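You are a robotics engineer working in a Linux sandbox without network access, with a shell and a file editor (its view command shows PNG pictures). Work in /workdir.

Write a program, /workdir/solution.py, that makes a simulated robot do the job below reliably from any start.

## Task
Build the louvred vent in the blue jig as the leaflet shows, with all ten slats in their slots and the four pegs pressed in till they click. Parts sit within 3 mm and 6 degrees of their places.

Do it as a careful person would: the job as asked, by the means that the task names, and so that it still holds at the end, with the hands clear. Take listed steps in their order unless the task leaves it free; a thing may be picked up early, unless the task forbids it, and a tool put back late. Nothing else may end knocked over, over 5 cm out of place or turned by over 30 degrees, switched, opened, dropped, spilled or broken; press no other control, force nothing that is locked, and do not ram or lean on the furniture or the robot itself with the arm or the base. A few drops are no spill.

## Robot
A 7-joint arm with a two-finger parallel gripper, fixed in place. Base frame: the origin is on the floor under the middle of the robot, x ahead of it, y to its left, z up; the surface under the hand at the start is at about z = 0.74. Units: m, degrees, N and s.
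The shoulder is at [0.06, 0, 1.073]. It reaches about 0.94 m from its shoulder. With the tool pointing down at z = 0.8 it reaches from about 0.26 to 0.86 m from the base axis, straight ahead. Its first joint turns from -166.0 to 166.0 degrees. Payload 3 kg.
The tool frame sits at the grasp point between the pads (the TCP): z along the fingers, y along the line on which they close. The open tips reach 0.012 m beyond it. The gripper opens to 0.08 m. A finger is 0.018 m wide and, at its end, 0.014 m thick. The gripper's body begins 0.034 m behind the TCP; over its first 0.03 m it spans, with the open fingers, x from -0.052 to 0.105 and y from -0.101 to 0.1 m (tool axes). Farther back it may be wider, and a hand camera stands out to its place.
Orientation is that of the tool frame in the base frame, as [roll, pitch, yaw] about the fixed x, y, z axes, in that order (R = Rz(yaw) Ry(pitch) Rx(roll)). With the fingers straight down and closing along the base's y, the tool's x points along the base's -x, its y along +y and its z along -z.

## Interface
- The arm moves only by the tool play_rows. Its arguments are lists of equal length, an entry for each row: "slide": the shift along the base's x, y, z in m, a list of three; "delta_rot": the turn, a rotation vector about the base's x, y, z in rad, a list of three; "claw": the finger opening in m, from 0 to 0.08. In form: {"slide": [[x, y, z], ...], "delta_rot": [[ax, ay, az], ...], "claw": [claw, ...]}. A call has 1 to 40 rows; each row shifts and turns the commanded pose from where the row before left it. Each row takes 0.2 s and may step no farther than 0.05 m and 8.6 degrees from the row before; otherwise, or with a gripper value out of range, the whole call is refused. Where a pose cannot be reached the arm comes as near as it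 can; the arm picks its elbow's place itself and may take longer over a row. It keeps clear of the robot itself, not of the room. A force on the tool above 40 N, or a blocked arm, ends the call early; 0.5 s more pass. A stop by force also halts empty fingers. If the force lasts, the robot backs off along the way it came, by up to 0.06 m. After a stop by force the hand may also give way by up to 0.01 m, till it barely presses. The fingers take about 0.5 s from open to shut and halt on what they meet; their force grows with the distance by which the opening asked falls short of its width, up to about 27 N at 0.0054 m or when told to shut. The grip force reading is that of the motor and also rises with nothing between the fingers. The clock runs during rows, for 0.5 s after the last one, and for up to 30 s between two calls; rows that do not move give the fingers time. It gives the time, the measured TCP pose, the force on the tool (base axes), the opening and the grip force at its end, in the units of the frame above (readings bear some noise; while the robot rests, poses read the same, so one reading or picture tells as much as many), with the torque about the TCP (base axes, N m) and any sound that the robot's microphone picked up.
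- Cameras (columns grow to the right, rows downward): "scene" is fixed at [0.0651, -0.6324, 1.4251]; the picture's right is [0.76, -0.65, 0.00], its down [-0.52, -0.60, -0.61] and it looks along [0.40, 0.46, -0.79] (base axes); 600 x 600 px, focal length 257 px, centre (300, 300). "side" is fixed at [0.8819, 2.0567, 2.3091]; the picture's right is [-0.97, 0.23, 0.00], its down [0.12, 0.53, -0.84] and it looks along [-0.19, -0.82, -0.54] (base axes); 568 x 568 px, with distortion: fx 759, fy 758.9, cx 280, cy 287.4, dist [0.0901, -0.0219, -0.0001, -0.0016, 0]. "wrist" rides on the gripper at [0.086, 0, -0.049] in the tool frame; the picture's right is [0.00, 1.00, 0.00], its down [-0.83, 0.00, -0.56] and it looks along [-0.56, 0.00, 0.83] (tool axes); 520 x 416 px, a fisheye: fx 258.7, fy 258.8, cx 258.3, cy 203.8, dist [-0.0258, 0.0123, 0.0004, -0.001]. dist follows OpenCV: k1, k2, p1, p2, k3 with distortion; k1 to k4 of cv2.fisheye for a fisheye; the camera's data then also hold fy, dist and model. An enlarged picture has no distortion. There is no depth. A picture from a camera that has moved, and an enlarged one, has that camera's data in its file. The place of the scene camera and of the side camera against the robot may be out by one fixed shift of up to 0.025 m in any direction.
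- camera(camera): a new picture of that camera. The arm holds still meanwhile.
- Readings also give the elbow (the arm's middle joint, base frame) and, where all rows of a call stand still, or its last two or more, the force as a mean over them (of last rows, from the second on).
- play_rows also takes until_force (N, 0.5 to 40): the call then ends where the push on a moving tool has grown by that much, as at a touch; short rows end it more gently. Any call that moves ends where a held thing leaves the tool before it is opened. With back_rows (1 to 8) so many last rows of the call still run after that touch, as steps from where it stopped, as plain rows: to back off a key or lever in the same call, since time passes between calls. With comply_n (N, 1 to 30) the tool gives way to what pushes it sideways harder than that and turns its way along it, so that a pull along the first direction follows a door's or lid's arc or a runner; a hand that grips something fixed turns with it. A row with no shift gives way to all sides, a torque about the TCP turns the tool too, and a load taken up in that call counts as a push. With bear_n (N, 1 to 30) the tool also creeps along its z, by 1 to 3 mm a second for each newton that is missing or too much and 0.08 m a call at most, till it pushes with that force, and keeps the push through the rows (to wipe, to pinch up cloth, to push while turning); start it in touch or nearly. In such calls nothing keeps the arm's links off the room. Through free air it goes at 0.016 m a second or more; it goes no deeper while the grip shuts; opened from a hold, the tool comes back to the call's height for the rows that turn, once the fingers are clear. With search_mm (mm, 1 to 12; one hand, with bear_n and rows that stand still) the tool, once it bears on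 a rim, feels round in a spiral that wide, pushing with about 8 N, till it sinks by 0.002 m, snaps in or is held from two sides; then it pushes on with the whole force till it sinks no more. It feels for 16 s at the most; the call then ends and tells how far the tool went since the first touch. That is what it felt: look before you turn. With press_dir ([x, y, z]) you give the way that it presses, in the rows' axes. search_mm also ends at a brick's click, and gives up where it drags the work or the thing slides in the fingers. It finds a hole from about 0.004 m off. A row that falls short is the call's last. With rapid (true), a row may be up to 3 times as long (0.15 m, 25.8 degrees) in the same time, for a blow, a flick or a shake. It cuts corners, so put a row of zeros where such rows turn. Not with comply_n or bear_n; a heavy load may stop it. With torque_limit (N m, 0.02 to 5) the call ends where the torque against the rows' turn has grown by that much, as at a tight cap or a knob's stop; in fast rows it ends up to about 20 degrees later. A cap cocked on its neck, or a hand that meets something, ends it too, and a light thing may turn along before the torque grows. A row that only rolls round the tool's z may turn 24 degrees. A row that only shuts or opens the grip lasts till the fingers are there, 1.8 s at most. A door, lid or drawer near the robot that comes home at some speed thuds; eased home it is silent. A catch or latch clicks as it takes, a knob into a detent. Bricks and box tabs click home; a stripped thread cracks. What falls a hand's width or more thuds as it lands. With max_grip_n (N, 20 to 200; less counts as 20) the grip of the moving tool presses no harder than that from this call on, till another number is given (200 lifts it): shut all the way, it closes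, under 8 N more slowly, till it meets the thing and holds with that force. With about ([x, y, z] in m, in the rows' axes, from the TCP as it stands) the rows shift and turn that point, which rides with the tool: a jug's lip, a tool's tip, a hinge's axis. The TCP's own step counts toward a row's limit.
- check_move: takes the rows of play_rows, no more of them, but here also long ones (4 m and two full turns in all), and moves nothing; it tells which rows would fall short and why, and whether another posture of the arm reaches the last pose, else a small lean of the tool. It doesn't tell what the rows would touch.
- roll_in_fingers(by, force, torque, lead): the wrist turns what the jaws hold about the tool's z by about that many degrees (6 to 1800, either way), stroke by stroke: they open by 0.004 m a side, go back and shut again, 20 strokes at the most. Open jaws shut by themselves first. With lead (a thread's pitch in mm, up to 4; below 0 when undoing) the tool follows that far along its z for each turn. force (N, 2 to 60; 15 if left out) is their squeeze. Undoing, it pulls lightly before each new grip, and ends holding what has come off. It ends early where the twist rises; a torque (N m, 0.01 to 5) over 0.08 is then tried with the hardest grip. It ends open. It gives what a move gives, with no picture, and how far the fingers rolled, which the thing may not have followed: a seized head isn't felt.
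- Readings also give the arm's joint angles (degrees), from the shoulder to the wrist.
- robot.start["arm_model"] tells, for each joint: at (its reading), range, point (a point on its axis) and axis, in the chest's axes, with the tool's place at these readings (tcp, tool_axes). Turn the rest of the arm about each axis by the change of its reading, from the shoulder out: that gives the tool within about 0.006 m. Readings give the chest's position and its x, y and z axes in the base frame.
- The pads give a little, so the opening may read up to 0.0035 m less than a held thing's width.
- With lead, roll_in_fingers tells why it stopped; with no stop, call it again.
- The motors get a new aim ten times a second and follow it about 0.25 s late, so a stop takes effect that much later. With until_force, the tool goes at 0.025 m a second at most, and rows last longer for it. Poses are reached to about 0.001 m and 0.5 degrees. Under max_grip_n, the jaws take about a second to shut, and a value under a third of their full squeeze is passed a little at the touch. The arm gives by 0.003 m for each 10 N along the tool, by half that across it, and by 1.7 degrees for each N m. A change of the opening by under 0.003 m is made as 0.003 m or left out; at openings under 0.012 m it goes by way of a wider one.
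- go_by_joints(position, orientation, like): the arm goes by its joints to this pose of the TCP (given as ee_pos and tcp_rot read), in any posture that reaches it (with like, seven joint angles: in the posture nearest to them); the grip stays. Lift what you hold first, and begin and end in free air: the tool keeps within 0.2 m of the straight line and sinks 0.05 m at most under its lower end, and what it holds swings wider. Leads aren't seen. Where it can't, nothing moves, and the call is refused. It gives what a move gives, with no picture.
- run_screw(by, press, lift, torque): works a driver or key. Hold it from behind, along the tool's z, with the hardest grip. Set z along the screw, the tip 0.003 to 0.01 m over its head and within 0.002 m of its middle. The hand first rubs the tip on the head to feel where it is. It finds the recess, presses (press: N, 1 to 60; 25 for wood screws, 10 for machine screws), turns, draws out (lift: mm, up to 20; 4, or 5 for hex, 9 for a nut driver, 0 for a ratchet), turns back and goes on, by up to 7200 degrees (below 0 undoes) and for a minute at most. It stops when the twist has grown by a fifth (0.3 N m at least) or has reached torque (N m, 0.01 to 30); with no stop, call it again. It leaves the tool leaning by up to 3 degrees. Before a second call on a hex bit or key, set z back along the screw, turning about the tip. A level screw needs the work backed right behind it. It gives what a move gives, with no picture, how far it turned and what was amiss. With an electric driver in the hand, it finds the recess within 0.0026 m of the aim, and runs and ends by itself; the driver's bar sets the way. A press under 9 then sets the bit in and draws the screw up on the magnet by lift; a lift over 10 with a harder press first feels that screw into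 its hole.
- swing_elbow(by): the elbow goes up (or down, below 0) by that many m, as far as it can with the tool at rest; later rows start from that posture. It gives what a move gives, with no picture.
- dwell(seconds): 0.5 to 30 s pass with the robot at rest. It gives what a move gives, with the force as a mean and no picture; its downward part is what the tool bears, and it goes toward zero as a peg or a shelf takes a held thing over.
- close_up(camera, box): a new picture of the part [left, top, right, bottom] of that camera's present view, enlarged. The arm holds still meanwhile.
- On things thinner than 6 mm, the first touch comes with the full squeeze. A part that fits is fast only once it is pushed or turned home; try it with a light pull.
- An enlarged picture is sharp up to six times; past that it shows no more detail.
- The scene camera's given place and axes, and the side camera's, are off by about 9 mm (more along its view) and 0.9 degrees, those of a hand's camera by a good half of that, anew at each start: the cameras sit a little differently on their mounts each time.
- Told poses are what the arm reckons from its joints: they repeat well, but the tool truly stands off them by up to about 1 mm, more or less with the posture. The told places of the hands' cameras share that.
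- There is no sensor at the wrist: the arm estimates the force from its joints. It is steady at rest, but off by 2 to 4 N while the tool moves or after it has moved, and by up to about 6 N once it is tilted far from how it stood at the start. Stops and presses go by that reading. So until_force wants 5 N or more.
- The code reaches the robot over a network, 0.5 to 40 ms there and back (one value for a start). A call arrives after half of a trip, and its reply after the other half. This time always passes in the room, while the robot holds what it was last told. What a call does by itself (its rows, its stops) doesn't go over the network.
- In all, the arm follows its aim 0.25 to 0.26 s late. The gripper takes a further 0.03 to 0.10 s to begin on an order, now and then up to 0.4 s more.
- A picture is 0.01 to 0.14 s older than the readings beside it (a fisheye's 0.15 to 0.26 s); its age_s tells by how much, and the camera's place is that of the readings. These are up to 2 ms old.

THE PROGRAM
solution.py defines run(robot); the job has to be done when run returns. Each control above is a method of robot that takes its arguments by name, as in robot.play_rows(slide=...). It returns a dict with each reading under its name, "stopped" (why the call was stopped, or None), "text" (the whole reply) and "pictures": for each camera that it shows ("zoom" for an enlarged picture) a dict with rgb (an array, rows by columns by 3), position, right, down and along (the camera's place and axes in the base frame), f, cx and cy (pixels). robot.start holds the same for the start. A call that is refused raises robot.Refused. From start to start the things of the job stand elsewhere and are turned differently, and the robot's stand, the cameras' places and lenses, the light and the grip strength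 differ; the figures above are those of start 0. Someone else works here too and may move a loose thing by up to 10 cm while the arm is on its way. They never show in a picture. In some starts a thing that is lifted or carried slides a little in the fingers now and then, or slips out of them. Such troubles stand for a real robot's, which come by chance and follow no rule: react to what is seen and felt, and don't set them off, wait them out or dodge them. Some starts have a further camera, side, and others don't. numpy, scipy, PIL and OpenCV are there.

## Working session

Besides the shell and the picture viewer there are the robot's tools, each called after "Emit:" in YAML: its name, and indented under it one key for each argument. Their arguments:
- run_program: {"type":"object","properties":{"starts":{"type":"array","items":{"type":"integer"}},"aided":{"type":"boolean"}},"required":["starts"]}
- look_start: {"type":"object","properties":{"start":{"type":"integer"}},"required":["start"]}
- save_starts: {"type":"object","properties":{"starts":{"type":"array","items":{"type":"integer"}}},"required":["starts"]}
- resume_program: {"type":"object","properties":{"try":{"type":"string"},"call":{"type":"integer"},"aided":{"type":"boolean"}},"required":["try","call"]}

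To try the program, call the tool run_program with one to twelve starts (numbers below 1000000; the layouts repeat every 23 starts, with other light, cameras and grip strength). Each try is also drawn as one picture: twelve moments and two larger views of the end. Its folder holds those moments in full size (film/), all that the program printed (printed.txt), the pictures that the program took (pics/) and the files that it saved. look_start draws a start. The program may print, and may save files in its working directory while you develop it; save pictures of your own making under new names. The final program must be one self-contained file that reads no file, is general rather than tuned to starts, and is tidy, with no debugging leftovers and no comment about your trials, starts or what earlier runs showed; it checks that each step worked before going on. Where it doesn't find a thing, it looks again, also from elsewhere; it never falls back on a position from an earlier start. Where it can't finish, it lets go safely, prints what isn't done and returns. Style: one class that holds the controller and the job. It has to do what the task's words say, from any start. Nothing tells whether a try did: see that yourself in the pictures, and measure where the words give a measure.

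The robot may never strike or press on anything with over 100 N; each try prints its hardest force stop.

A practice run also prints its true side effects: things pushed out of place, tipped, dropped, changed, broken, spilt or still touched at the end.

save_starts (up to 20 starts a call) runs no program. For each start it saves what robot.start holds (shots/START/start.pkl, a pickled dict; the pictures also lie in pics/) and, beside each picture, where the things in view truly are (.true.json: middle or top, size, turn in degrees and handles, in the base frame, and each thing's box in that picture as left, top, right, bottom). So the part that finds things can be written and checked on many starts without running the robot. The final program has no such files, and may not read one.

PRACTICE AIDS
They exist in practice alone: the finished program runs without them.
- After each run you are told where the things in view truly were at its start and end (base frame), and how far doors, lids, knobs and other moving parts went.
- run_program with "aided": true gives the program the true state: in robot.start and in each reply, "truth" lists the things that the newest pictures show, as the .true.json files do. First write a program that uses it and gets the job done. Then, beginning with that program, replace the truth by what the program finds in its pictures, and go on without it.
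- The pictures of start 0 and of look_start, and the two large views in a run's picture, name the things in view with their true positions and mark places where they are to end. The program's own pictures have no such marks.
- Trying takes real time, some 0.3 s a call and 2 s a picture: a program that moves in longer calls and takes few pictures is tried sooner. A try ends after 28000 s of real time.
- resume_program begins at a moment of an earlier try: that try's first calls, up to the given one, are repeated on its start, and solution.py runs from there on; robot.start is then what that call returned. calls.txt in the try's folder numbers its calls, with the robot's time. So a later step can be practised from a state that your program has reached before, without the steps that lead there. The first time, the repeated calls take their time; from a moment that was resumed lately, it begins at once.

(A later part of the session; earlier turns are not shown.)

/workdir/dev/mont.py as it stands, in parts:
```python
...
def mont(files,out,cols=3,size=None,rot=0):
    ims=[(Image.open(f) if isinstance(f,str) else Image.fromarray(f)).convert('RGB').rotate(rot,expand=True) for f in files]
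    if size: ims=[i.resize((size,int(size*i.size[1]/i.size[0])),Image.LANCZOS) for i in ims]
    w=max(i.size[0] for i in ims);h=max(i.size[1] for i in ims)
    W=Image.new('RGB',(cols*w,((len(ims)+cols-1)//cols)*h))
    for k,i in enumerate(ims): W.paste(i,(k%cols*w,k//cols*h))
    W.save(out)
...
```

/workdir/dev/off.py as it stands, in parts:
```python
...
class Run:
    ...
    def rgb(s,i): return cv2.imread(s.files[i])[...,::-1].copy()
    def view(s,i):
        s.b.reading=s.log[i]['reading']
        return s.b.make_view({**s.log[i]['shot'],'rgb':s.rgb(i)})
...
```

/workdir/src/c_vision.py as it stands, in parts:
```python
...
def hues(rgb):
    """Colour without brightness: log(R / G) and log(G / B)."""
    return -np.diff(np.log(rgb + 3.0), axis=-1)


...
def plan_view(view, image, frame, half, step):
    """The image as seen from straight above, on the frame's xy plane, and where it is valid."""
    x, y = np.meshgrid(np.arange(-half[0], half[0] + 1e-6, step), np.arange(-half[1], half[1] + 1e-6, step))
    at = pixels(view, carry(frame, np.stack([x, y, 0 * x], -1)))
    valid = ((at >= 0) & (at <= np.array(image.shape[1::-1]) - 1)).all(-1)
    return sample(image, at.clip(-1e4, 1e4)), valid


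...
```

```bash
cd /workdir; cat src/d_arm.py; cat dev/build.sh dev/h_log.py dev/h_survey.py dev/off.py dev/mont.py
```

```text
# ---------------------------------------------------------------- the robot

BENCH_GUESS = 740.0
DOWN = posed(np.diag([-1.0, 1.0, -1.0]))  # fingers down, camera looking towards +x
CAMERA_MOUNT = shift(86, 0, -49) @ turn("y", -34.175) @ turn("z", 90)


def heading_and_lean(tool):
    """Splits the tool's attitude into a turn about the vertical and a lean."""
    attitude = tool @ DOWN
    x, y, z, w = Rotation.from_matrix(attitude[:3, :3]).as_quat()
    heading = np.degrees(2 * np.arctan2(z, w))
    return heading, rotvec(turn("z", -heading) @ attitude)


class VentBuilder:
    """The controller and the job."""

    def __init__(self, robot):
        self.robot = robot
        self.reading = robot.start
        self.lens = robot.start["pictures"]["wrist"]
        self.aim = self.tool
        self.opening = 80.0
        self.mount = CAMERA_MOUNT
        self.bench = BENCH_GUESS
        self.jig = None
        self.palette = None

    # ------------------------------------------------------------ kinematics

    @property
    def tool(self):
        attitude = Rotation.from_euler("xyz", self.reading["tcp_rot"], degrees=True)
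        return posed(attitude.as_matrix(), 1000 * np.array(self.reading["ee_pos"]))

    @property
    def width(self):
        return 1000 * self.reading["gripper_width"]

    @property
    def joints(self):
        return np.array(self.reading["joint angles"], float)

    def arm_chain(self, joints):
        """The tool's poses and Jacobians (m, rad) for rows of joint angles."""
        model = self.robot.start["arm_model"]
        rotation = np.tile(np.array(self.robot.start["chest axes"], float).T, (len(joints), 1, 1))
        origin = np.tile(np.array(self.robot.start["chest position"], float), (len(joints), 1))
        axes, points = [], []
        for k, (axis, point) in enumerate(zip(unit(np.array(model["axis"])), np.array(model["point"]))):
            axes.append(rotation @ axis)
            points.append(rotation @ point + origin)
            angles = np.radians(joints[:, k] - model["at"][k])
            rotation = rotation @ Rotation.from_rotvec(angles[:, None] * axis).as_matrix()
            origin = points[-1] - rotation @ point
        place = rotation @ np.array(model["tcp"]) + origin
        columns = [np.hstack([np.cross(axis, place - point), axis]) for axis, point in zip(axes, points)]
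        return rotation @ np.array(model["tool_axes"]).T, place, np.stack(columns, -1)

    def postures(self, tools):
        """Elbow-up joint angles for tool poses, and the room (degrees) they leave to the limits."""
        tools = np.array(tools)
        low, high = np.array(self.robot.start["arm_model"]["range"], float).T
        low[3] = 30.0  # the arm is at full stretch
        joints = np.tile([0.0, 10, 0, 120, 0, 55, 0], (len(tools), 1))
        joints[:, 0] = bearing([tools[:, 0, 3] - 60, tools[:, 1, 3]])
        middle = (low[6] + high[6]) / 2
        joints[:, 6] = middle + wrap(joints[:, 0] - [heading_and_lean(tool)[0] for tool in tools] - middle)
        for step in range(40):
            rotation, place, jacobian = self.arm_chain(joints)
            error = np.hstack([tools[:, :3, 3] / 1000 - place,
                               Rotation.from_matrix(tools[:, :3, :3] @ rotation.transpose(0, 2, 1)).as_rotvec()])
            wish = 0.3 * ((low + 20 - joints).clip(0) - (joints - high + 20).clip(0))
            wish[:, 2] -= 0.1 * joints[:, 2]
            wish = np.radians(wish)[..., None] * (step < 32)
            back = jacobian.transpose(0, 2, 1)
            move = wish + back @ np.linalg.solve(jacobian @ back + 1e-4 * np.eye(6), error[..., None] - jacobian @ wish)
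            move = np.degrees(move[..., 0])
            joints = (joints + move / np.maximum(1, np.abs(move).max(1, keepdims=True) / 20)).clip(low, high)
        room = np.minimum(joints - low, high - joints).min(1)
        return joints, np.where(np.abs(error).max(1) < 2e-3, room, -1.0)

    # ------------------------------------------------------------ moving

    def follow(self, path, pace=35.0, spin=7.0, rest=0, **options):
        """Moves through the poses at `pace` mm and `spin` degrees a row; False if it ends early."""
        rows, last = [], self.aim
        for pose in path:
            distance, angle = apart(last, pose)
            count = int(max(1, np.ceil(distance / pace), np.ceil(angle / spin)))
            rows += [np.r_[(pose[:3, 3] - last[:3, 3]) / 1000, rotvec(pose @ inverse(last))] / count] * count
            last = pose
        rows = np.array(rows + [np.zeros(6)] * rest)
        for first in range(0, len(rows), 40):
            part = rows[first:first + 40]
            self.reading = self.robot.play_rows(slide=part[:, :3].tolist(), delta_rot=part[:, 3:].tolist(),
                                                claw=[self.opening / 1000] * len(part), **options)
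            if self.reading["stopped"] or "out of reach" in self.reading["text"]:
                self.aim = self.tool
                return False
        self.aim = last
        return True

    def route(self, start, goal, start_joints, goal_joints):
        """Poses on an arc round the robot, with the wrist turning the way that its range allows."""
        (heading, lean), (last_heading, last_lean) = heading_and_lean(start), heading_and_lean(goal)
        ends = [np.array([bearing(p[:3, 3] - (60, 0, 0)), np.hypot(p[0, 3] - 60, p[1, 3]), p[2, 3]])
                for p in (start, goal)]
        expected = ends[1][0] - ends[0][0] - (goal_joints[6] - start_joints[6])
        swing = expected + wrap(last_heading - heading - expected)
        count = int(max(apart(start, goal)[0] / 28, np.hypot(swing, np.degrees(np.linalg.norm(last_lean - lean))) / 6)) + 1
        path = []
        for share in np.arange(1, count + 1) / count:
            angle, radius, height = ends[0] + share * (ends[1] - ends[0])
            place = carry(shift(60, 0, height) @ turn("z", angle), (radius, 0, 0))
            attitude = turn("z", heading + share * swing) @ twist(np.r_[0, 0, 0, lean + share * (last_lean - lean)])
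            path.append(shift(*place) @ attitude @ DOWN)
        return path

    def travel(self, goal):
        joints, _ = self.postures([goal])
        return self.follow(self.route(self.aim, goal, self.joints, joints[0]), rest=2)

    # ------------------------------------------------------------ looking

    def picture(self, points):
        """An enlarged wrist picture that takes in the points."""
        local = carry(inverse(self.tool @ self.mount), points)
        angle = np.arctan2(np.hypot(local[:, 0], local[:, 1]), local[:, 2])
        angle = angle * np.polyval([*self.lens["dist"][::-1], 1], angle.clip(0, 1.3) ** 2)
        at = self.lens["f"] * angle[:, None] * unit(local[:, :2]) + (self.lens["cx"], self.lens["cy"])
        size = np.array(self.lens["rgb"].shape[1::-1])
        low = np.clip(at.min(0), 0, size - 40)
        box = np.r_[low, np.clip(at.max(0), low + 40, size)].round().astype(int).tolist()
        shot = self.robot.close_up(camera="wrist", box=box)["pictures"]["zoom"]
        return self.make_view(shot)

    def make_view(self, shot):
        axes = Rotation.from_matrix(np.array([shot["right"], shot["down"], shot["along"]]).T).as_matrix()
        tool = posed(axes @ CAMERA_MOUNT[:3, :3].T, self.tool[:3, 3])
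        view = Item(tool=tool, pose=tool @ self.mount, focal=shot["f"],
                    centre=np.array([shot["cx"], shot["cy"]]) - 0.5,
                    image=cv2.GaussianBlur(np.asarray(shot["rgb"], np.float32), (0, 0), 0.7),
                    fingers=[(shape, tool @ shift(0, side * self.width / 2)) for side, shape in FINGERS.items()])
        self.tell_colours(view)
        return view

    def tell_colours(self, view):
        hue = hues(cv2.GaussianBlur(view.image, (0, 0), 0.7))
        view.masks = {"blue": np.clip((0.06 - hue[..., 0]) / 0.1, 0, 1).astype(np.float32)}

    def look_from(self, target, distance, headings, pitches=(20,), dip=20, roll=0):
        """Takes the camera to where it sees the target `dip` degrees off the fingers' direction.

        Earlier headings and pitches are preferred.
        """
        choices = [shift(*target) @ turn("z", heading) @ DOWN @ turn("x", roll) @ turn("y", pitch - dip)
                   @ shift(0, 0, -distance) @ turn("y", dip) @ shift(*-self.mount[:3, 3])
                   for pitch in pitches for heading in headings]
        _, room = self.postures(choices)
        return self.travel(choices[np.minimum(room, 15).argmax()])

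    # ------------------------------------------------------------ the jig and the camera's mount

    def blue_patch(self, view):
        """Pose, length and width of the largest blue patch within reach on the bench."""
        frame, half = shift(350, 0, self.bench + JIG_THICKNESS), np.array([600, 900])
        blue, valid = plan_view(view, view.masks["blue"], frame, half, 3.0)
        mask = cv2.morphologyEx(((blue > 0.7) & valid).astype(np.uint8), cv2.MORPH_OPEN, np.ones((9, 9)))
        patches = [points for points in blobs(mask, half, 3.0, 8000) if oblong(points)[1] < 560]
        patches = [points for points in patches if 300 < np.linalg.norm(points.mean(0) + frame[:2, 3]) < 800]
        if not patches:
            return None
        pose, length, width = oblong(max(patches, key=len))
        pose = frame @ pose
        return pose @ turn("z", 180 * (pose[:2, 1] @ pose[:2, 3] < 0)), length, width

    def jig_in(self, view):
        """The jig's pose by this picture alone, or None."""
        patch = self.blue_patch(view)
        if patch is None or abs(patch[1] - 440) > 70 or abs(patch[2] - 236) > 50:
            return None
        pose, share = fit_pose([view], SHAPES["jig"], patch[0], (20, 20, 20, 1, 1, 3), (20, 10, 5, 2.5, 1.5))
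        return pose if share > 0.45 else None

    def find_jig(self):
        def below():
            return self.picture(carry(shift(*(self.tool @ self.mount)[:2, 3], self.bench), ring(0, 0, 0, 420)))

        for angle in (None, 0, -35, 35, -70, 70):
            if angle is not None:
                self.look_from(carry(turn("z", angle), (480, 0, self.bench)), 430, [angle])
            for _ in range(2):
                patch = self.blue_patch(below())
                if patch is None:
                    break
                self.look_from(patch[0][:3, 3], 380, bearing(patch[0][:3, 3]) + np.array([0, 30, -30]))
                self.jig = self.jig_in(self.picture(carry(patch[0], ring(0, 0, 0, 260))))
                if self.jig is not None:
                    return
        raise RuntimeError("the jig was not found")

    def calibrate(self):
        """Finds how the camera sits on the hand, and the jig's exact pose, from views all round."""
        shape, matches = SHAPES["jig"], []
        headings = bearing(self.jig[:3, 1]) + np.array([0, 20, -20, 40, -40])
        for heading, pitch in ((0, 30), (-70, 5), (70, 5)):
            self.look_from(self.jig[:3, 3], 350, headings + heading, (pitch, 20), dip=25)
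            view = self.picture(carry(self.jig, shape.corners * 1.05))
            pose = self.jig_in(view)
            if pose is not None:
                matches.append(match_edges(view, shape, pose, False, 1.0))
        if len(matches) > 1:
            self.solve_mount(matches)
        for x, y, heading, pitch, dip, roll in ((1, -1, 90, 0, 15, 0), (1, 1, 150, 0, 20, 0), (-1, 1, 90, 0, 25, -20),
                                                (-1, -1, 30, 35, 35, 0), (-1, 1, 0, 0, 20, 25), (-1, -1, -90, 5, 15, 0),
                                                (1, 1, -90, 30, 25, 0), (1, -1, 0, 20, 15, -25), (1, 1, 0, -5, 25, 0)):
            corner = self.jig @ shift(175 * x, 72 * y)
            self.look_from(corner[:3, 3], 230, headings + heading, (pitch, 20), dip, roll)
            view = self.picture(carry(corner, ring(0, 0, 0, 70)))
            pose, share = fit_pose([view], shape, self.jig, (8, 8, 8, 1, 1, 1), (10, 5, 2.5, 1.2, 0.6))
            if share > 0.45:
                matches.append(match_edges(view, shape, pose, False, 0.6))
        if len(matches) < 7:
            raise RuntimeError("the jig was not seen well enough to calibrate the camera")
        self.solve_mount(matches)

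    def solve_mount(self, matches):
        """Each picture may be a little off the place that the arm tells for it."""
        mount, jig = self.mount, shift(*self.jig[:3, 3]) @ turn("z", bearing(self.jig[:3, 0]))

        def errors(x):
            self.mount, self.jig = mount @ twist(x[:6]), jig @ twist(x[6:12])
            for match, play in zip(matches, x[12:].reshape(-1, 3)):
                match.view.pose = shift(*play) @ match.view.tool @ self.mount
            priors = np.repeat(np.r_[300 * x[9:11], x[12:]], 20)
            return np.concatenate([misses(match, self.jig) * match.weight for match in matches] + [priors])

        scale = np.r_[np.repeat([1, 3e-3, 1, 3e-3], 3), np.ones(3 * len(matches))]
        rough = least_squares(errors, 0 * scale, x_scale=scale, max_nfev=10)
        errors(least_squares(errors, rough.x, x_scale=scale, loss="cauchy", f_scale=0.4, max_nfev=10).x)
        self.bench = self.jig[2, 3] - JIG_THICKNESS
#!/bin/bash
cd /workdir; cat src/*.py > solution.py
for h in "$@"; do cat dev/h_$h.py >> solution.py; done
python3 -c "import solution"


# ---- development harness
import pickle, time, os
np.set_printoptions(precision=2, suppress=True, linewidth=200)
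LOG = []
_mv = VentBuilder.make_view
def _make_view(self, shot):
    v = _mv(self, shot)
    v.n = len(LOG)
    LOG.append(dict(shot={k: x for k, x in shot.items() if k != 'rgb'}, reading={k: x for k, x in self.reading.items() if k not in ('pictures', 'text', 'truth')},
                    mount=self.mount.copy(), jig=None if self.jig is None else self.jig.copy()))
    return v
VentBuilder.make_view = _make_view
def dump(b):
    pickle.dump(dict(log=LOG, state={k: v for k, v in b.__dict__.items() if k in ('mount', 'jig', 'bench', 'palette')},
                     start={k: v for k, v in b.robot.start.items() if k != 'pictures'}), open('log.pkl', 'wb'))
def run(robot):
    b = VentBuilder(robot)
    try:
        t=time.time()
        b.find_jig()
        b.calibrate()
        m=inverse(CAMERA_MOUNT)@b.mount
        print('jig',b.jig[:3,3],round(bearing(b.jig[:3,0]),2),'mount',m[:3,3],np.degrees(rotvec(m)),len(LOG),round(time.time()-t))
        for x in (-500,-250,0,250,500):
            c=carry(b.jig,(x,40,0))
            ok=b.look_from(c,420,bearing(b.jig[:3,1])+np.array([0,30,-30,60,-60]),(0,15,30))
            b.picture(carry(b.jig,rectangle(x-220,x+220,-190,270,0)))
            if not ok: print('short',x,b.joints)
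    finally:
        dump(b)
import sys,glob,pickle,time,os,json
sys.path.insert(0,'/workdir/dev')
from mont import mont
exec(''.join(open(f).read() for f in sorted(glob.glob('/workdir/src/*.py'))))
np.set_printoptions(precision=2, suppress=True, linewidth=200)
class Run:
    def __init__(s,name):
        s.dir=sorted(glob.glob(f'/workdir/runs/{name}*'))[-1] if not name.startswith('/') else name
        d=pickle.load(open(s.dir+'/log.pkl','rb')); s.d=d; s.log=d['log']; s.files=sorted(glob.glob(s.dir+'/pics/*_zoom.png'),key=lambda f:int(os.path.basename(f).split('_')[0]))
        st=dict(d['start']); st['pictures']=pickle.load(open('/workdir/shots/0/start.pkl','rb'))['pictures']
        s.b=VentBuilder(Item(start=st)); s.b.__dict__.update({k:v for k,v in d['state'].items() if v is not None})
    def rgb(s,i): return cv2.imread(s.files[i])[...,::-1].copy()
    def view(s,i):
        s.b.reading=s.log[i]['reading']
        return s.b.make_view({**s.log[i]['shot'],'rgb':s.rgb(i)})
def draw(view,items,gain=1.3,k=2):
    im=cv2.resize(np.clip(view.image*gain,0,255).astype(np.uint8),None,fx=k,fy=k,interpolation=cv2.INTER_CUBIC)
    for shape,pose in items:
        shape=SHAPES.get(shape,shape) if isinstance(shape,str) else shape
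        for outline,col in ((False,(0,255,255)),(True,(0,255,0))):
            if not outline and not len(shape.creases): continue
            for u in model_edges(view,shape,pose,outline)[1]:
                cv2.circle(im,tuple(int(v) for v in np.round(((u+.5)*k-.5)*16)),9*k,col,-1,cv2.LINE_AA,4)
    return im
def pp(T): return np.r_[T[:3,3],np.degrees(rotvec(T))]
import sys
from PIL import Image
def mont(files,out,cols=3,size=None,rot=0):
    ims=[(Image.open(f) if isinstance(f,str) else Image.fromarray(f)).convert('RGB').rotate(rot,expand=True) for f in files]
    if size: ims=[i.resize((size,int(size*i.size[1]/i.size[0])),Image.LANCZOS) for i in ims]
    w=max(i.size[0] for i in ims);h=max(i.size[1] for i in ims)
    W=Image.new('RGB',(cols*w,((len(ims)+cols-1)//cols)*h))
    for k,i in enumerate(ims): W.paste(i,(k%cols*w,k//cols*h))
    W.save(out)
if __name__=='__main__':
    mont(sys.argv[3:],sys.argv[1],int(sys.argv[2]))
```

```bash
cd /workdir; ls runs/007_start0 runs/007_start0/pics; python3 - <<'E'
exec(open('/workdir/dev/off.py').read())
ims=[]
for s in (0,1,2):
    r=Run(f'007_start{s}')
    ims+=[r.rgb(i) for i in range(len(r.log)-5,len(r.log))]
mont(ims,'/tmp/a.png',5,380)
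E
```

```text
runs/007_start0:
calls.txt
film
film.png
log.pkl
pics
printed.txt
solution.py

runs/007_start0/pics:
000_scene.json
000_scene.png
000_side.json
000_side.png
000_wrist.json
000_wrist.png
001_zoom.json
001_zoom.png
003_zoom.json
003_zoom.png
006_zoom.json
006_zoom.png
008_zoom.json
008_zoom.png
011_zoom.json
011_zoom.png
013_zoom.json
013_zoom.png
016_zoom.json
016_zoom.png
018_zoom.json
018_zoom.png
021_zoom.json
021_zoom.png
023_zoom.json
023_zoom.png
026_zoom.json
026_zoom.png
028_zoom.json
028_zoom.png
031_zoom.json
031_zoom.png
033_zoom.json
033_zoom.png
036_zoom.json
036_zoom.png
038_zoom.json
038_zoom.png
041_zoom.json
041_zoom.png
043_zoom.json
043_zoom.png
046_zoom.json
046_zoom.png
```

View /tmp/a.png

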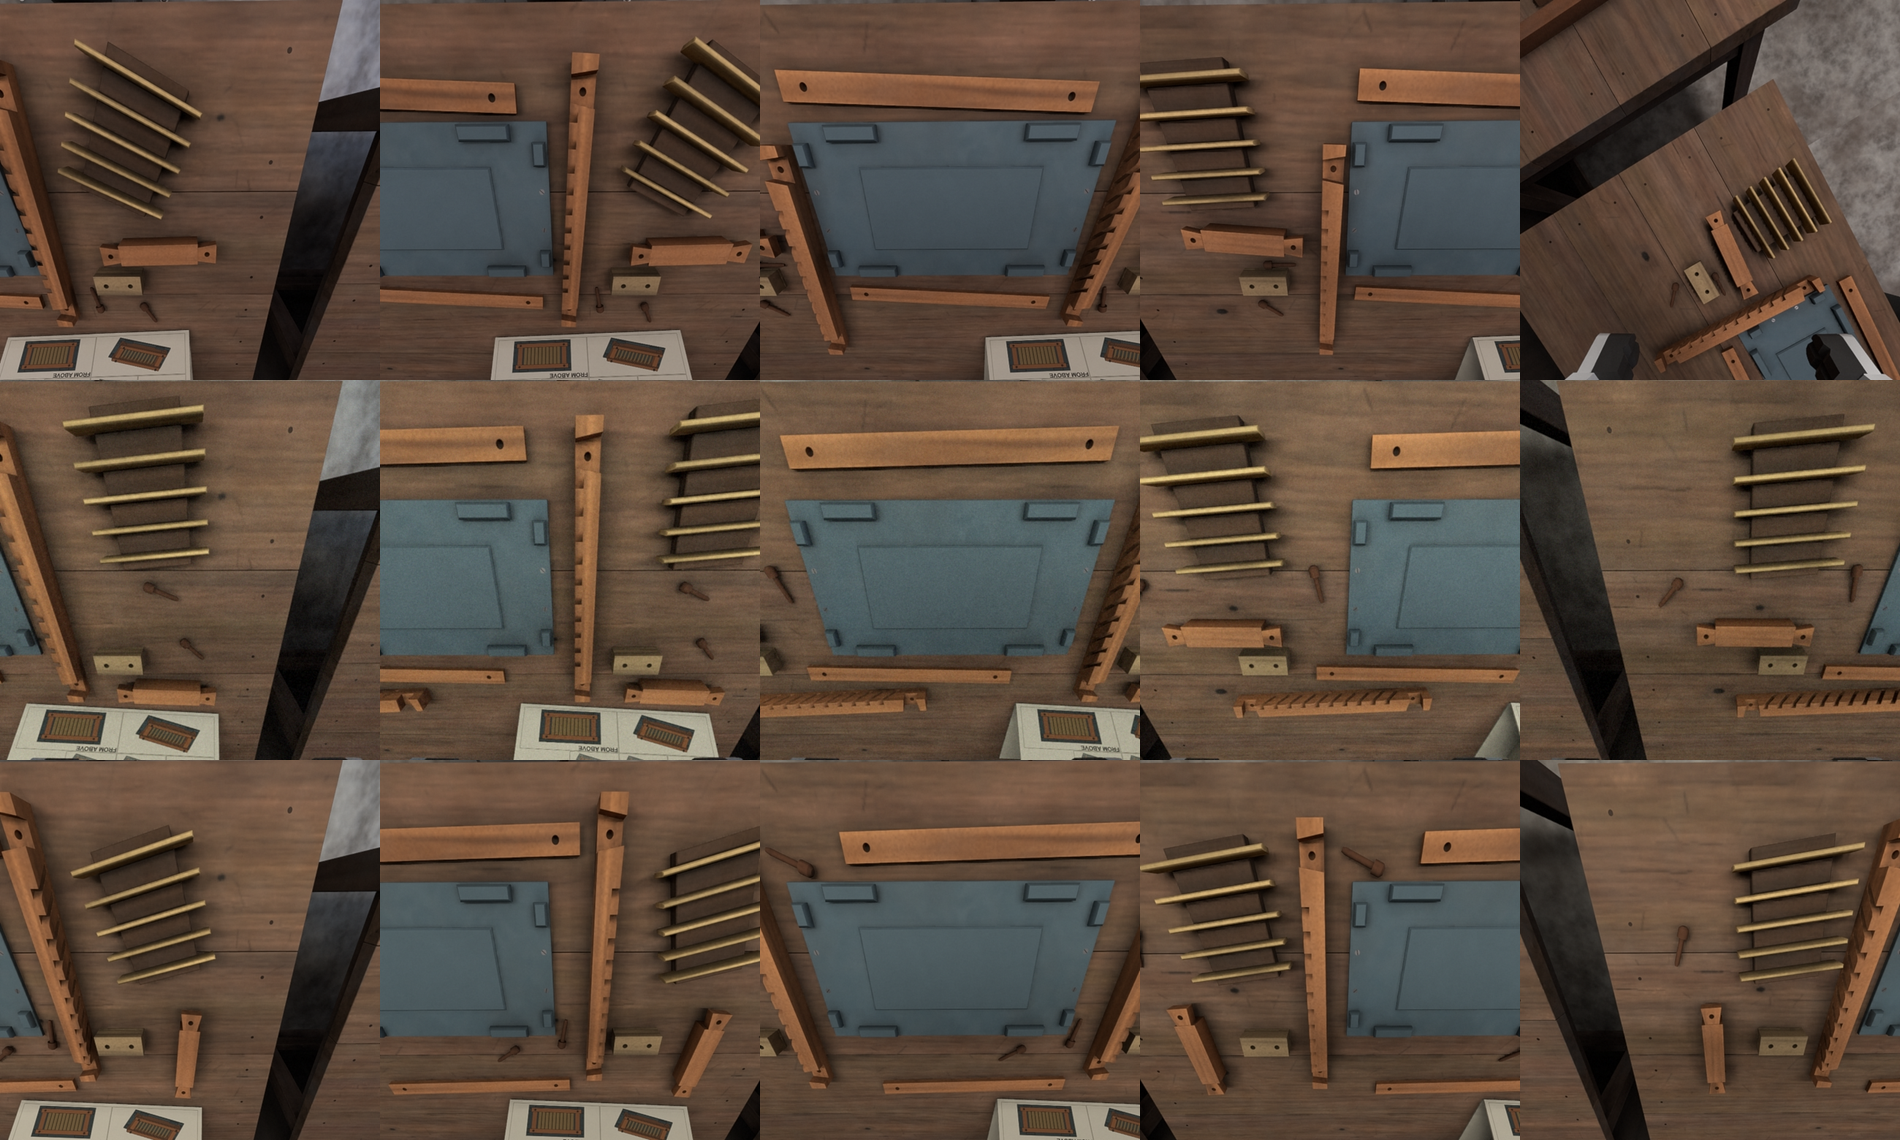

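```bash
cd /workdir; cat dev/base.py | head -60; ls shots/3/pics; python3 -c "
import json
d=json.load(open('/workdir/shots/3/pics/'+[f for f in __import__('os').listdir('/workdir/shots/3/pics') if 'wrist.true' in f][0]))
print(json.dumps(d)[:900])"; python3 - <<'E'
import sys; sys.path.insert(0,'/workdir/dev')
from mont import mont
import pickle
mont([pickle.load(open(f'/workdir/shots/{s}/start.pkl','rb'))['pictures']['wrist']['rgb'] for s in range(20)],'/tmp/a.png',5,380)
E
```

```text
import numpy as np, pickle, time, os, sys
from scipy.spatial.transform import Rotation as Rot
def down(yaw=0.0, pitch=0.0, roll=0.0):
    "tool pointing down; yaw about base z, then pitch about tool y, roll about tool x"
    return (Rot.from_euler('z',yaw,degrees=True)*Rot.from_matrix(np.diag([-1.,1,-1]))*Rot.from_euler('y',pitch,degrees=True)*Rot.from_euler('x',roll,degrees=True)).as_matrix()
class Dev:
    def __init__(s,robot):
        s.r=robot; s.last=robot.start
        s.p=np.array(s.last['ee_pos']); s.R=Rot.from_euler('xyz',s.last['tcp_rot'],degrees=True).as_matrix(); s.claw=0.08
        s.log=[]
    def meas(s):
        return np.array(s.last['ee_pos']),Rot.from_euler('xyz',s.last['tcp_rot'],degrees=True).as_matrix()
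    def show(s,tag=''):
        r=s.last; p,R=s.meas()
        print(tag,'t',r['t'],'p',r['ee_pos'],'err',np.round((p-s.p)*1000,1),np.round(np.degrees(Rot.from_matrix(R@s.R.T).as_rotvec()),2),'F',r['force'],'T',r['torque'],'w',r['gripper_width'],r['grip_force'],'q',r['joint angles'],r['stopped'])
    def move(s,p=None,R=None,claw=None,step=0.04,ang=8,**kw):
        p=s.p if p is None else np.array(p,float); R=s.R if R is None else R
        if claw is not None: s.claw=claw
        d=p-s.p; rv=Rot.from_matrix(R@s.R.T).as_rotvec()
        n=int(max(1,np.ceil(np.linalg.norm(d)/step),np.ceil(np.degrees(np.linalg.norm(rv))/ang)))
        s.last=s.r.play_rows(slide=[(d/n).tolist()]*n,delta_rot=[(rv/n).tolist()]*n,claw=[s.claw]*n,**kw)
        s.p=p;s.R=R
        pm,Rm=s.meas()
        if np.linalg.norm(pm-p)>0.004 or s.last['stopped']:
            s.show('SHORT'); print([l for l in s.last['text'].split('\n') if not l.startswith(('chest','elbow','joint','t:','ee','tcp','force','torque','grip'))]); s.p,s.R=pm,Rm
        return s.last
    def pic(s,box=None,cam='wrist'):
        r=s.r.camera(camera=cam) if box is None else s.r.close_up(camera=cam,box=[int(b) for b in box])
        p=list(r['pictures'].values())[0]
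        s.log.append(dict(pic=p,ee=s.last['ee_pos'],rot=s.last['tcp_rot'],box=box,q=s.last['joint angles']))
        return p
    def look(s,target,dist,yaw,pitch=34,roll=0):
        R=down(yaw,pitch,roll)
        c=np.array(target)-R@np.array([-0.5617,0,0.8273])*dist
        s.move(c-R@np.array([0.086,0,-0.049]),R)
    def campose(s):
        p,R=s.meas()
        return p+R@np.array([0.086,0,-0.049]), R@np.array([[0,1,0],[-0.8273,0,-0.5617],[-0.5617,0,0.8273]]).T
    def zoom(s,pt,half):
        c,C=s.campose(); v=C.T@(np.array(pt)-c)
        th=np.arctan2(np.hypot(v[0],v[1]),v[2]); td=th*(1-0.0258*th**2+0.0123*th**4)
        u=np.array([258.3,203.8])+258.7*td*v[:2]/max(1e-9,np.hypot(v[0],v[1]))
        h=max(20,258.7*half/np.linalg.norm(v))
        return s.pic([max(0,u[0]-h),max(0,u[1]-h),min(520,u[0]+h),min(416,u[1]+h)])
    def szoom(s,pt,half,cam='scene'):
        k=s.r.start['pictures'][cam]; v=np.array([k['right'],k['down'],k['along']])@(np.array(pt)-k['position'])
        u=k['f']*v[:2]/v[2]+[k['cx'],k['cy']]; h=max(20,k['f']*half/v[2]); W=k['rgb'].shape[0]
        return s.pic([max(0,u[0]-h),max(0,u[1]-h),min(W,u[0]+h),min(W,u[1]+h)],cam)
    def wait(s,t=1.0):
        s.last=s.r.dwell(seconds=t)
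000_scene.json
000_scene.png
000_scene.true.json
000_side.json
000_side.png
000_side.true.json
000_wrist.json
000_wrist.png
000_wrist.true.json
{"time_s": 0.0, "things": [{"name": "near louvre stile", "centre": [0.332, 0.466, 0.76], "size": [0.396, 0.03, 0.04], "yaw": 45.0, "tilt": 0, "foot_top_z": [0.74, 0.78], "box": [227, -55, 437, 181]}, {"name": "dovetailed rail", "centre": [0.232, 0.614, 0.76], "size": [0.036, 0.19, 0.04], "yaw": 49.0, "tilt": 0, "foot_top_z": [0.74, 0.78], "box": [366, -65, 534, 110]}, {"name": "cover strip", "centre": [0.373, 0.168, 0.746], "size": [0.396, 0.03, 0.012], "yaw": -38.0, "tilt": 0, "foot_top_z": [0.74, 0.752], "box": [89, -30, 231, 199]}, {"name": "louvre slat", "centre": [0.094, 0.467, 0.77], "size": [0.036, 0.149, 0.006], "yaw": -137.0, "tilt": 90, "foot_top_z": [0.752, 0.788], "box": [314, -82, 348, -61]}, {"name": "louvre slat", "centre": [0.118, 0.489, 0.77], "size": [0.036, 0.149, 0.006], "yaw": -137.0, "tilt": 90, "foot_top_z": [0.752, 0.788], "box": [325, -80, 395, -35]}, {"name": "l
```

View /tmp/a.png

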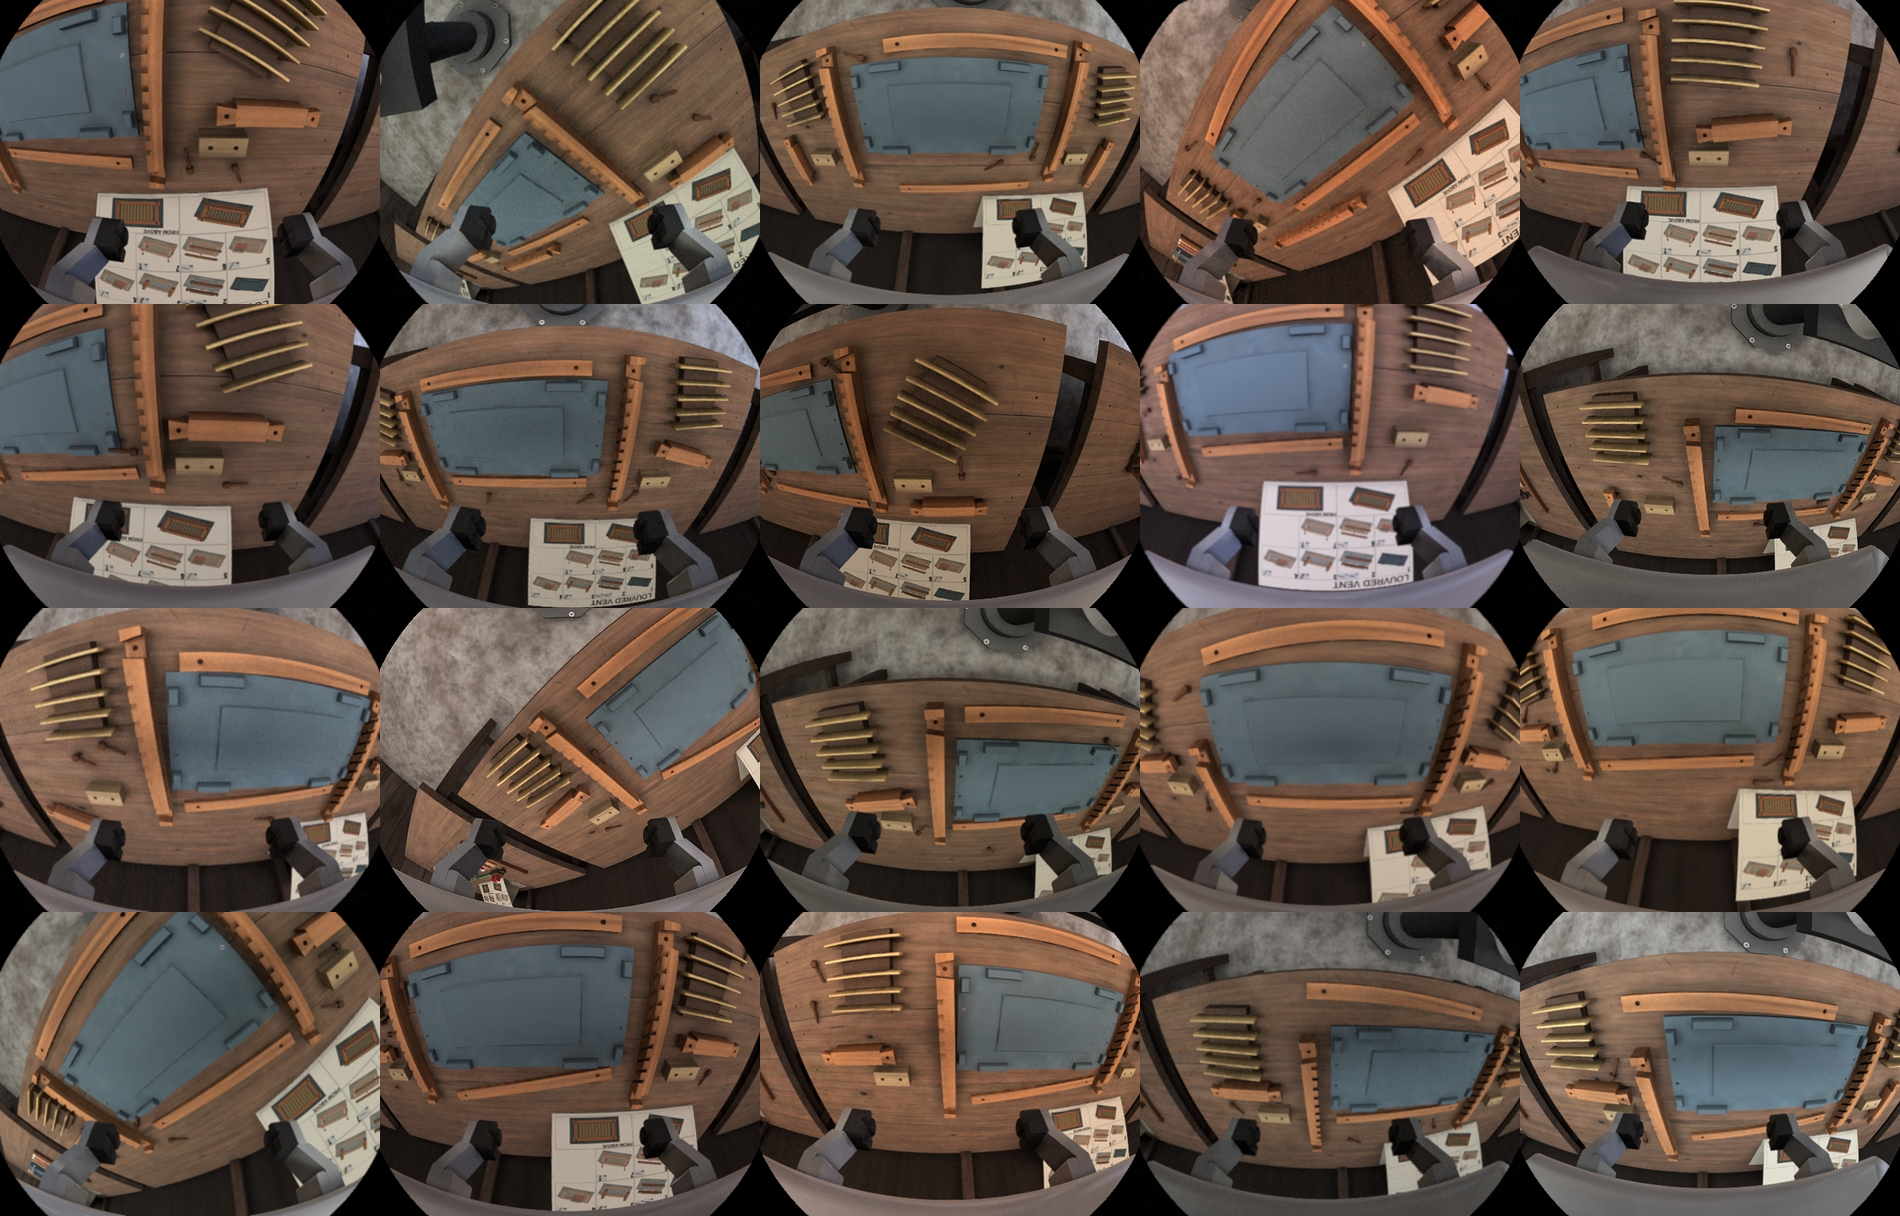

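```bash
cd /workdir; python3 - <<'E'
exec(open('/workdir/dev/off.py').read())
import matplotlib
E
python3 - <<'E'
exec(open('/workdir/dev/off.py').read())
ims=[]
for s in range(20):
    rgb=pickle.load(open(f'/workdir/shots/{s}/start.pkl','rb'))['pictures']['wrist']['rgb'].astype(np.float32)
    im=cv2.GaussianBlur(rgb,(0,0),1.0)[20:260,60:460]
    h=hues(im).reshape(-1,2); v=im.mean(-1).ravel()
    h=h[v>25]; v=v[v>25]
    H,_,_=np.histogram2d(h[:,0],h[:,1],bins=150,range=[[-.6,.9],[-.5,1.0]])
    Hs=cv2.GaussianBlur(H,(0,0),2); Hs[:70]=0
    i,j=np.unravel_index(Hs.argmax(),Hs.shape); t=np.array([i*.01-.595,j*.01-.495])
    d=h-t
    tv=np.median(v[np.linalg.norm(d,axis=1)<.05])
    out=[]
    for c in ((-.41,-.31),(.21,.25),(-.08,.36)):
        c=np.array(c)
        for _ in range(10):
            m=np.linalg.norm(d-c,axis=1)<.1; c=np.median(d[m],0)
        out+=[*c,np.log(np.median(v[m])/tv)]
    print(s,t,round(tv),np.array(out))
    H,_,_=np.histogram2d(d[:,1],d[:,0],bins=140,range=[[-.6,.8],[-.8,.6]])
    ims.append(cv2.applyColorMap((np.log1p(H)*35).clip(0,255).astype(np.uint8),cv2.COLORMAP_INFERNO)[::-1,:,::-1].copy())
mont(ims,'/tmp/a.png',5,280)
E
```

```text
0 [0.29 0.21] 75 [-0.41 -0.29  0.22  0.13  0.16  0.27  0.03  0.29 -0.43]
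1 [0.24 0.26] 85 [-0.41 -0.28  0.1   0.11  0.15  0.19 -0.   -0.   -0.01]
2 [0.26 0.24] 88 [-0.41 -0.28  0.05  0.11  0.14  0.24   nan   nan   nan]
3 [0.4 0.3] 90 [-0.4  -0.28  0.1   0.11  0.14  0.23   nan   nan   nan]
4 [0.27 0.21] 87 [-0.41 -0.28  0.12  0.13  0.16  0.18   nan   nan   nan]
5 [0.27 0.19] 75 [-0.4  -0.26  0.19  0.14  0.17  0.24   nan   nan   nan]
6 [0.28 0.21] 84 [-0.41 -0.27  0.03  0.11  0.15  0.2  -0.01  0.   -0.02]
7 [0.34 0.31] 69 [-0.41 -0.29  0.08  0.13  0.16  0.14 -0.   -0.   -0.01]
8 [0.27 0.09] 93 [-0.41 -0.28  0.27  0.11  0.14  0.23   nan   nan   nan]
9 [0.26 0.23] 87 [-0.4  -0.28  0.13  0.13  0.15  0.08 -0.03  0.18 -0.18]
10 [0.27 0.19] 99 [-0.4  -0.27  0.01  0.11  0.15  0.22  0.    0.01 -0.02]
11 [0.11 0.08] 129 [  nan   nan   nan  0.2   0.16 -0.39   nan   nan   nan]
12 [0.26 0.26] 76 [-0.41 -0.28  0.2   0.13  0.15  0.15 -0.03  0.18 -0.  ]
13 [0.3  0.23] 91 [-0.41 -0.28  0.01  0.1   0.14  0.2    nan   nan   nan]
14 [0.3  0.28] 88 [-0.41 -0.28  0.19  0.11  0.16  0.18  0.11  0.16  0.18]
15 [0.24 0.23] 78 [-0.41 -0.28  0.16  0.13  0.15  0.22   nan   nan   nan]
16 [0.3  0.21] 69 [-0.41 -0.29  0.18  0.12  0.15  0.29  0.12  0.15  0.29]
17 [0.34 0.28] 99 [-0.4  -0.28  0.02  0.1   0.14  0.22   nan   nan   nan]
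18 [0.23 0.21] 76 [-0.4  -0.28  0.11  0.13  0.14  0.23 -0.02  0.17 -0.06]
19 [0.22 0.19] 111 [-0.4  -0.28 -0.07  0.11  0.14  0.11   nan   nan   nan]Traceback (most recent call last):
  File "<stdin>", line 2, in <module>
ModuleNotFoundError: No module named 'matplotlib'
numpy/_core/fromnumeric.py:3860: RuntimeWarning: Mean of empty slice.
  return _methods._mean(a, axis=axis, dtype=dtype,
numpy/_core/_methods.py:136: RuntimeWarning: invalid value encountered in divide
  ret = um.true_divide(
numpy/_core/_methods.py:144: RuntimeWarning: invalid value encountered in divide
  ret = ret.dtype.type(ret / rcount)
```

View /tmp/a.png

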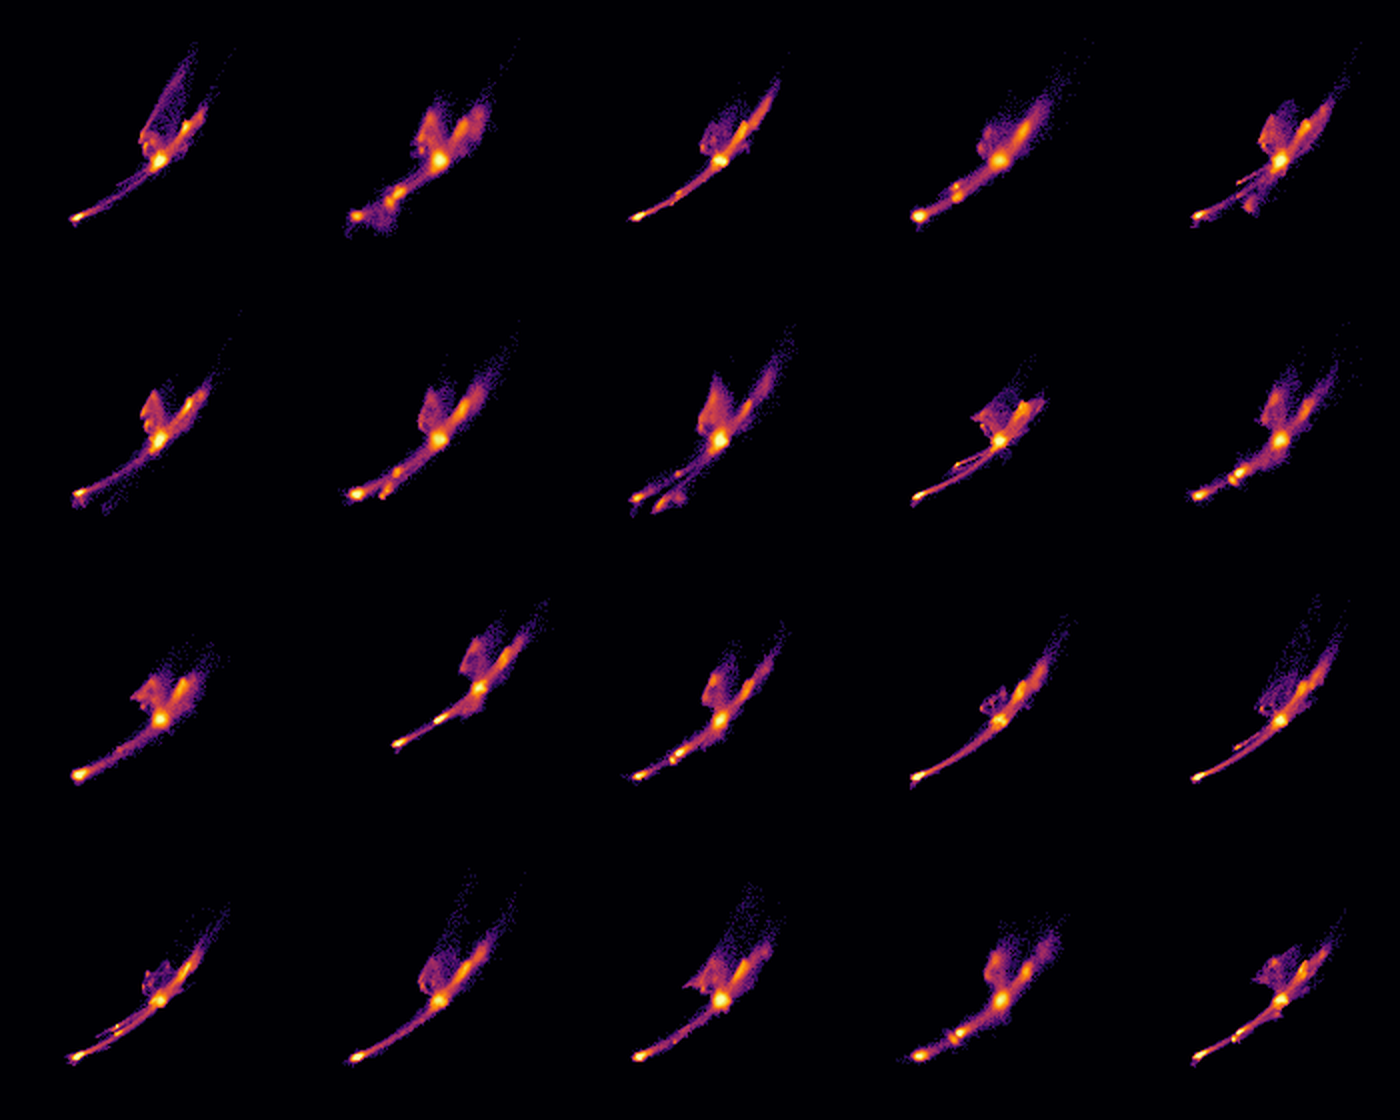

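```bash
cd /workdir; python3 - <<'E'
exec(open('/workdir/dev/off.py').read())
ims=[]
for s in (0,1,2):
    r=Run(f'007_start{s}')
    o=[]
    for i in range(len(r.log)):
        v=r.view(i)
        im,ok=plan_view(v,v.image,r.b.jig,(190,90),4)
        if ok.sum()<50: continue
        c=np.median(im[ok],0); o.append([*np.median(hues(im[ok]),0),c.mean()])
    o=np.array(o); print(o.T)
    t=np.median(o[:,:2],0)+(.41,.28)
    for i in (len(r.log)-4,len(r.log)-2):
        v=r.view(i); im=cv2.GaussianBlur(v.image,(0,0),1.0); d=hues(im)-t
        u=(d[...,0]+d[...,1])/2; w=(d[...,1]-d[...,0])/2
        g=lambda a:cv2.applyColorMap((a*255).clip(0,255).astype(np.uint8),cv2.COLORMAP_TURBO)[...,::-1].copy()
        ims+=[g(d[...,0]/.5+.3),g(w/.4+.4)]
mont(ims,'/tmp/a.png',4,480)
E
```

```text
[[ -0.13  -0.13  -0.13  -0.13  -0.13  -0.13  -0.13  -0.12  -0.12  -0.12  -0.13  -0.13  -0.13  -0.14  -0.12  -0.13  -0.13  -0.13  -0.12]
 [ -0.07  -0.07  -0.07  -0.07  -0.08  -0.08  -0.08  -0.07  -0.07  -0.07  -0.07  -0.08  -0.07  -0.08  -0.07  -0.07  -0.08  -0.08  -0.07]
 [100.25  86.65  78.03  79.09  72.33  69.37  77.53  81.29  81.68  79.66  73.55  84.55  79.27  62.6   77.73  80.38  78.31  79.85  79.1 ]]
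[[ -0.18  -0.18  -0.18  -0.18  -0.18  -0.18  -0.18  -0.19  -0.17  -0.17  -0.17  -0.18  -0.18  -0.18  -0.19  -0.17  -0.18  -0.18  -0.18  -0.2 ]
 [ -0.03  -0.03  -0.03  -0.03  -0.03  -0.03  -0.03  -0.04  -0.02  -0.02  -0.02  -0.03  -0.03  -0.03  -0.04  -0.02  -0.03  -0.03  -0.03  -0.04]
 [109.5   96.55  94.64  93.54  90.34  84.43  77.61  87.96  85.54  94.28  82.84  80.53  93.86  93.55  77.51  88.06  93.94  88.3   97.25  85.03]]
[[-0.15 -0.15 -0.15 -0.15 -0.15 -0.15 -0.16 -0.15 -0.15 -0.14 -0.15 -0.15 -0.15 -0.16 -0.14 -0.15 -0.15 -0.16 -0.16]
 [-0.04 -0.04 -0.04 -0.04 -0.04 -0.04 -0.04 -0.03 -0.03 -0.03 -0.03 -0.04 -0.04 -0.04 -0.03 -0.04 -0.04 -0.04 -0.04]
 [91.7  98.14 94.7  84.87 84.14 77.08 80.63 82.45 84.09 80.39 73.24 81.29 82.01 91.7  88.1  85.92 83.53 86.75 83.32]]
```

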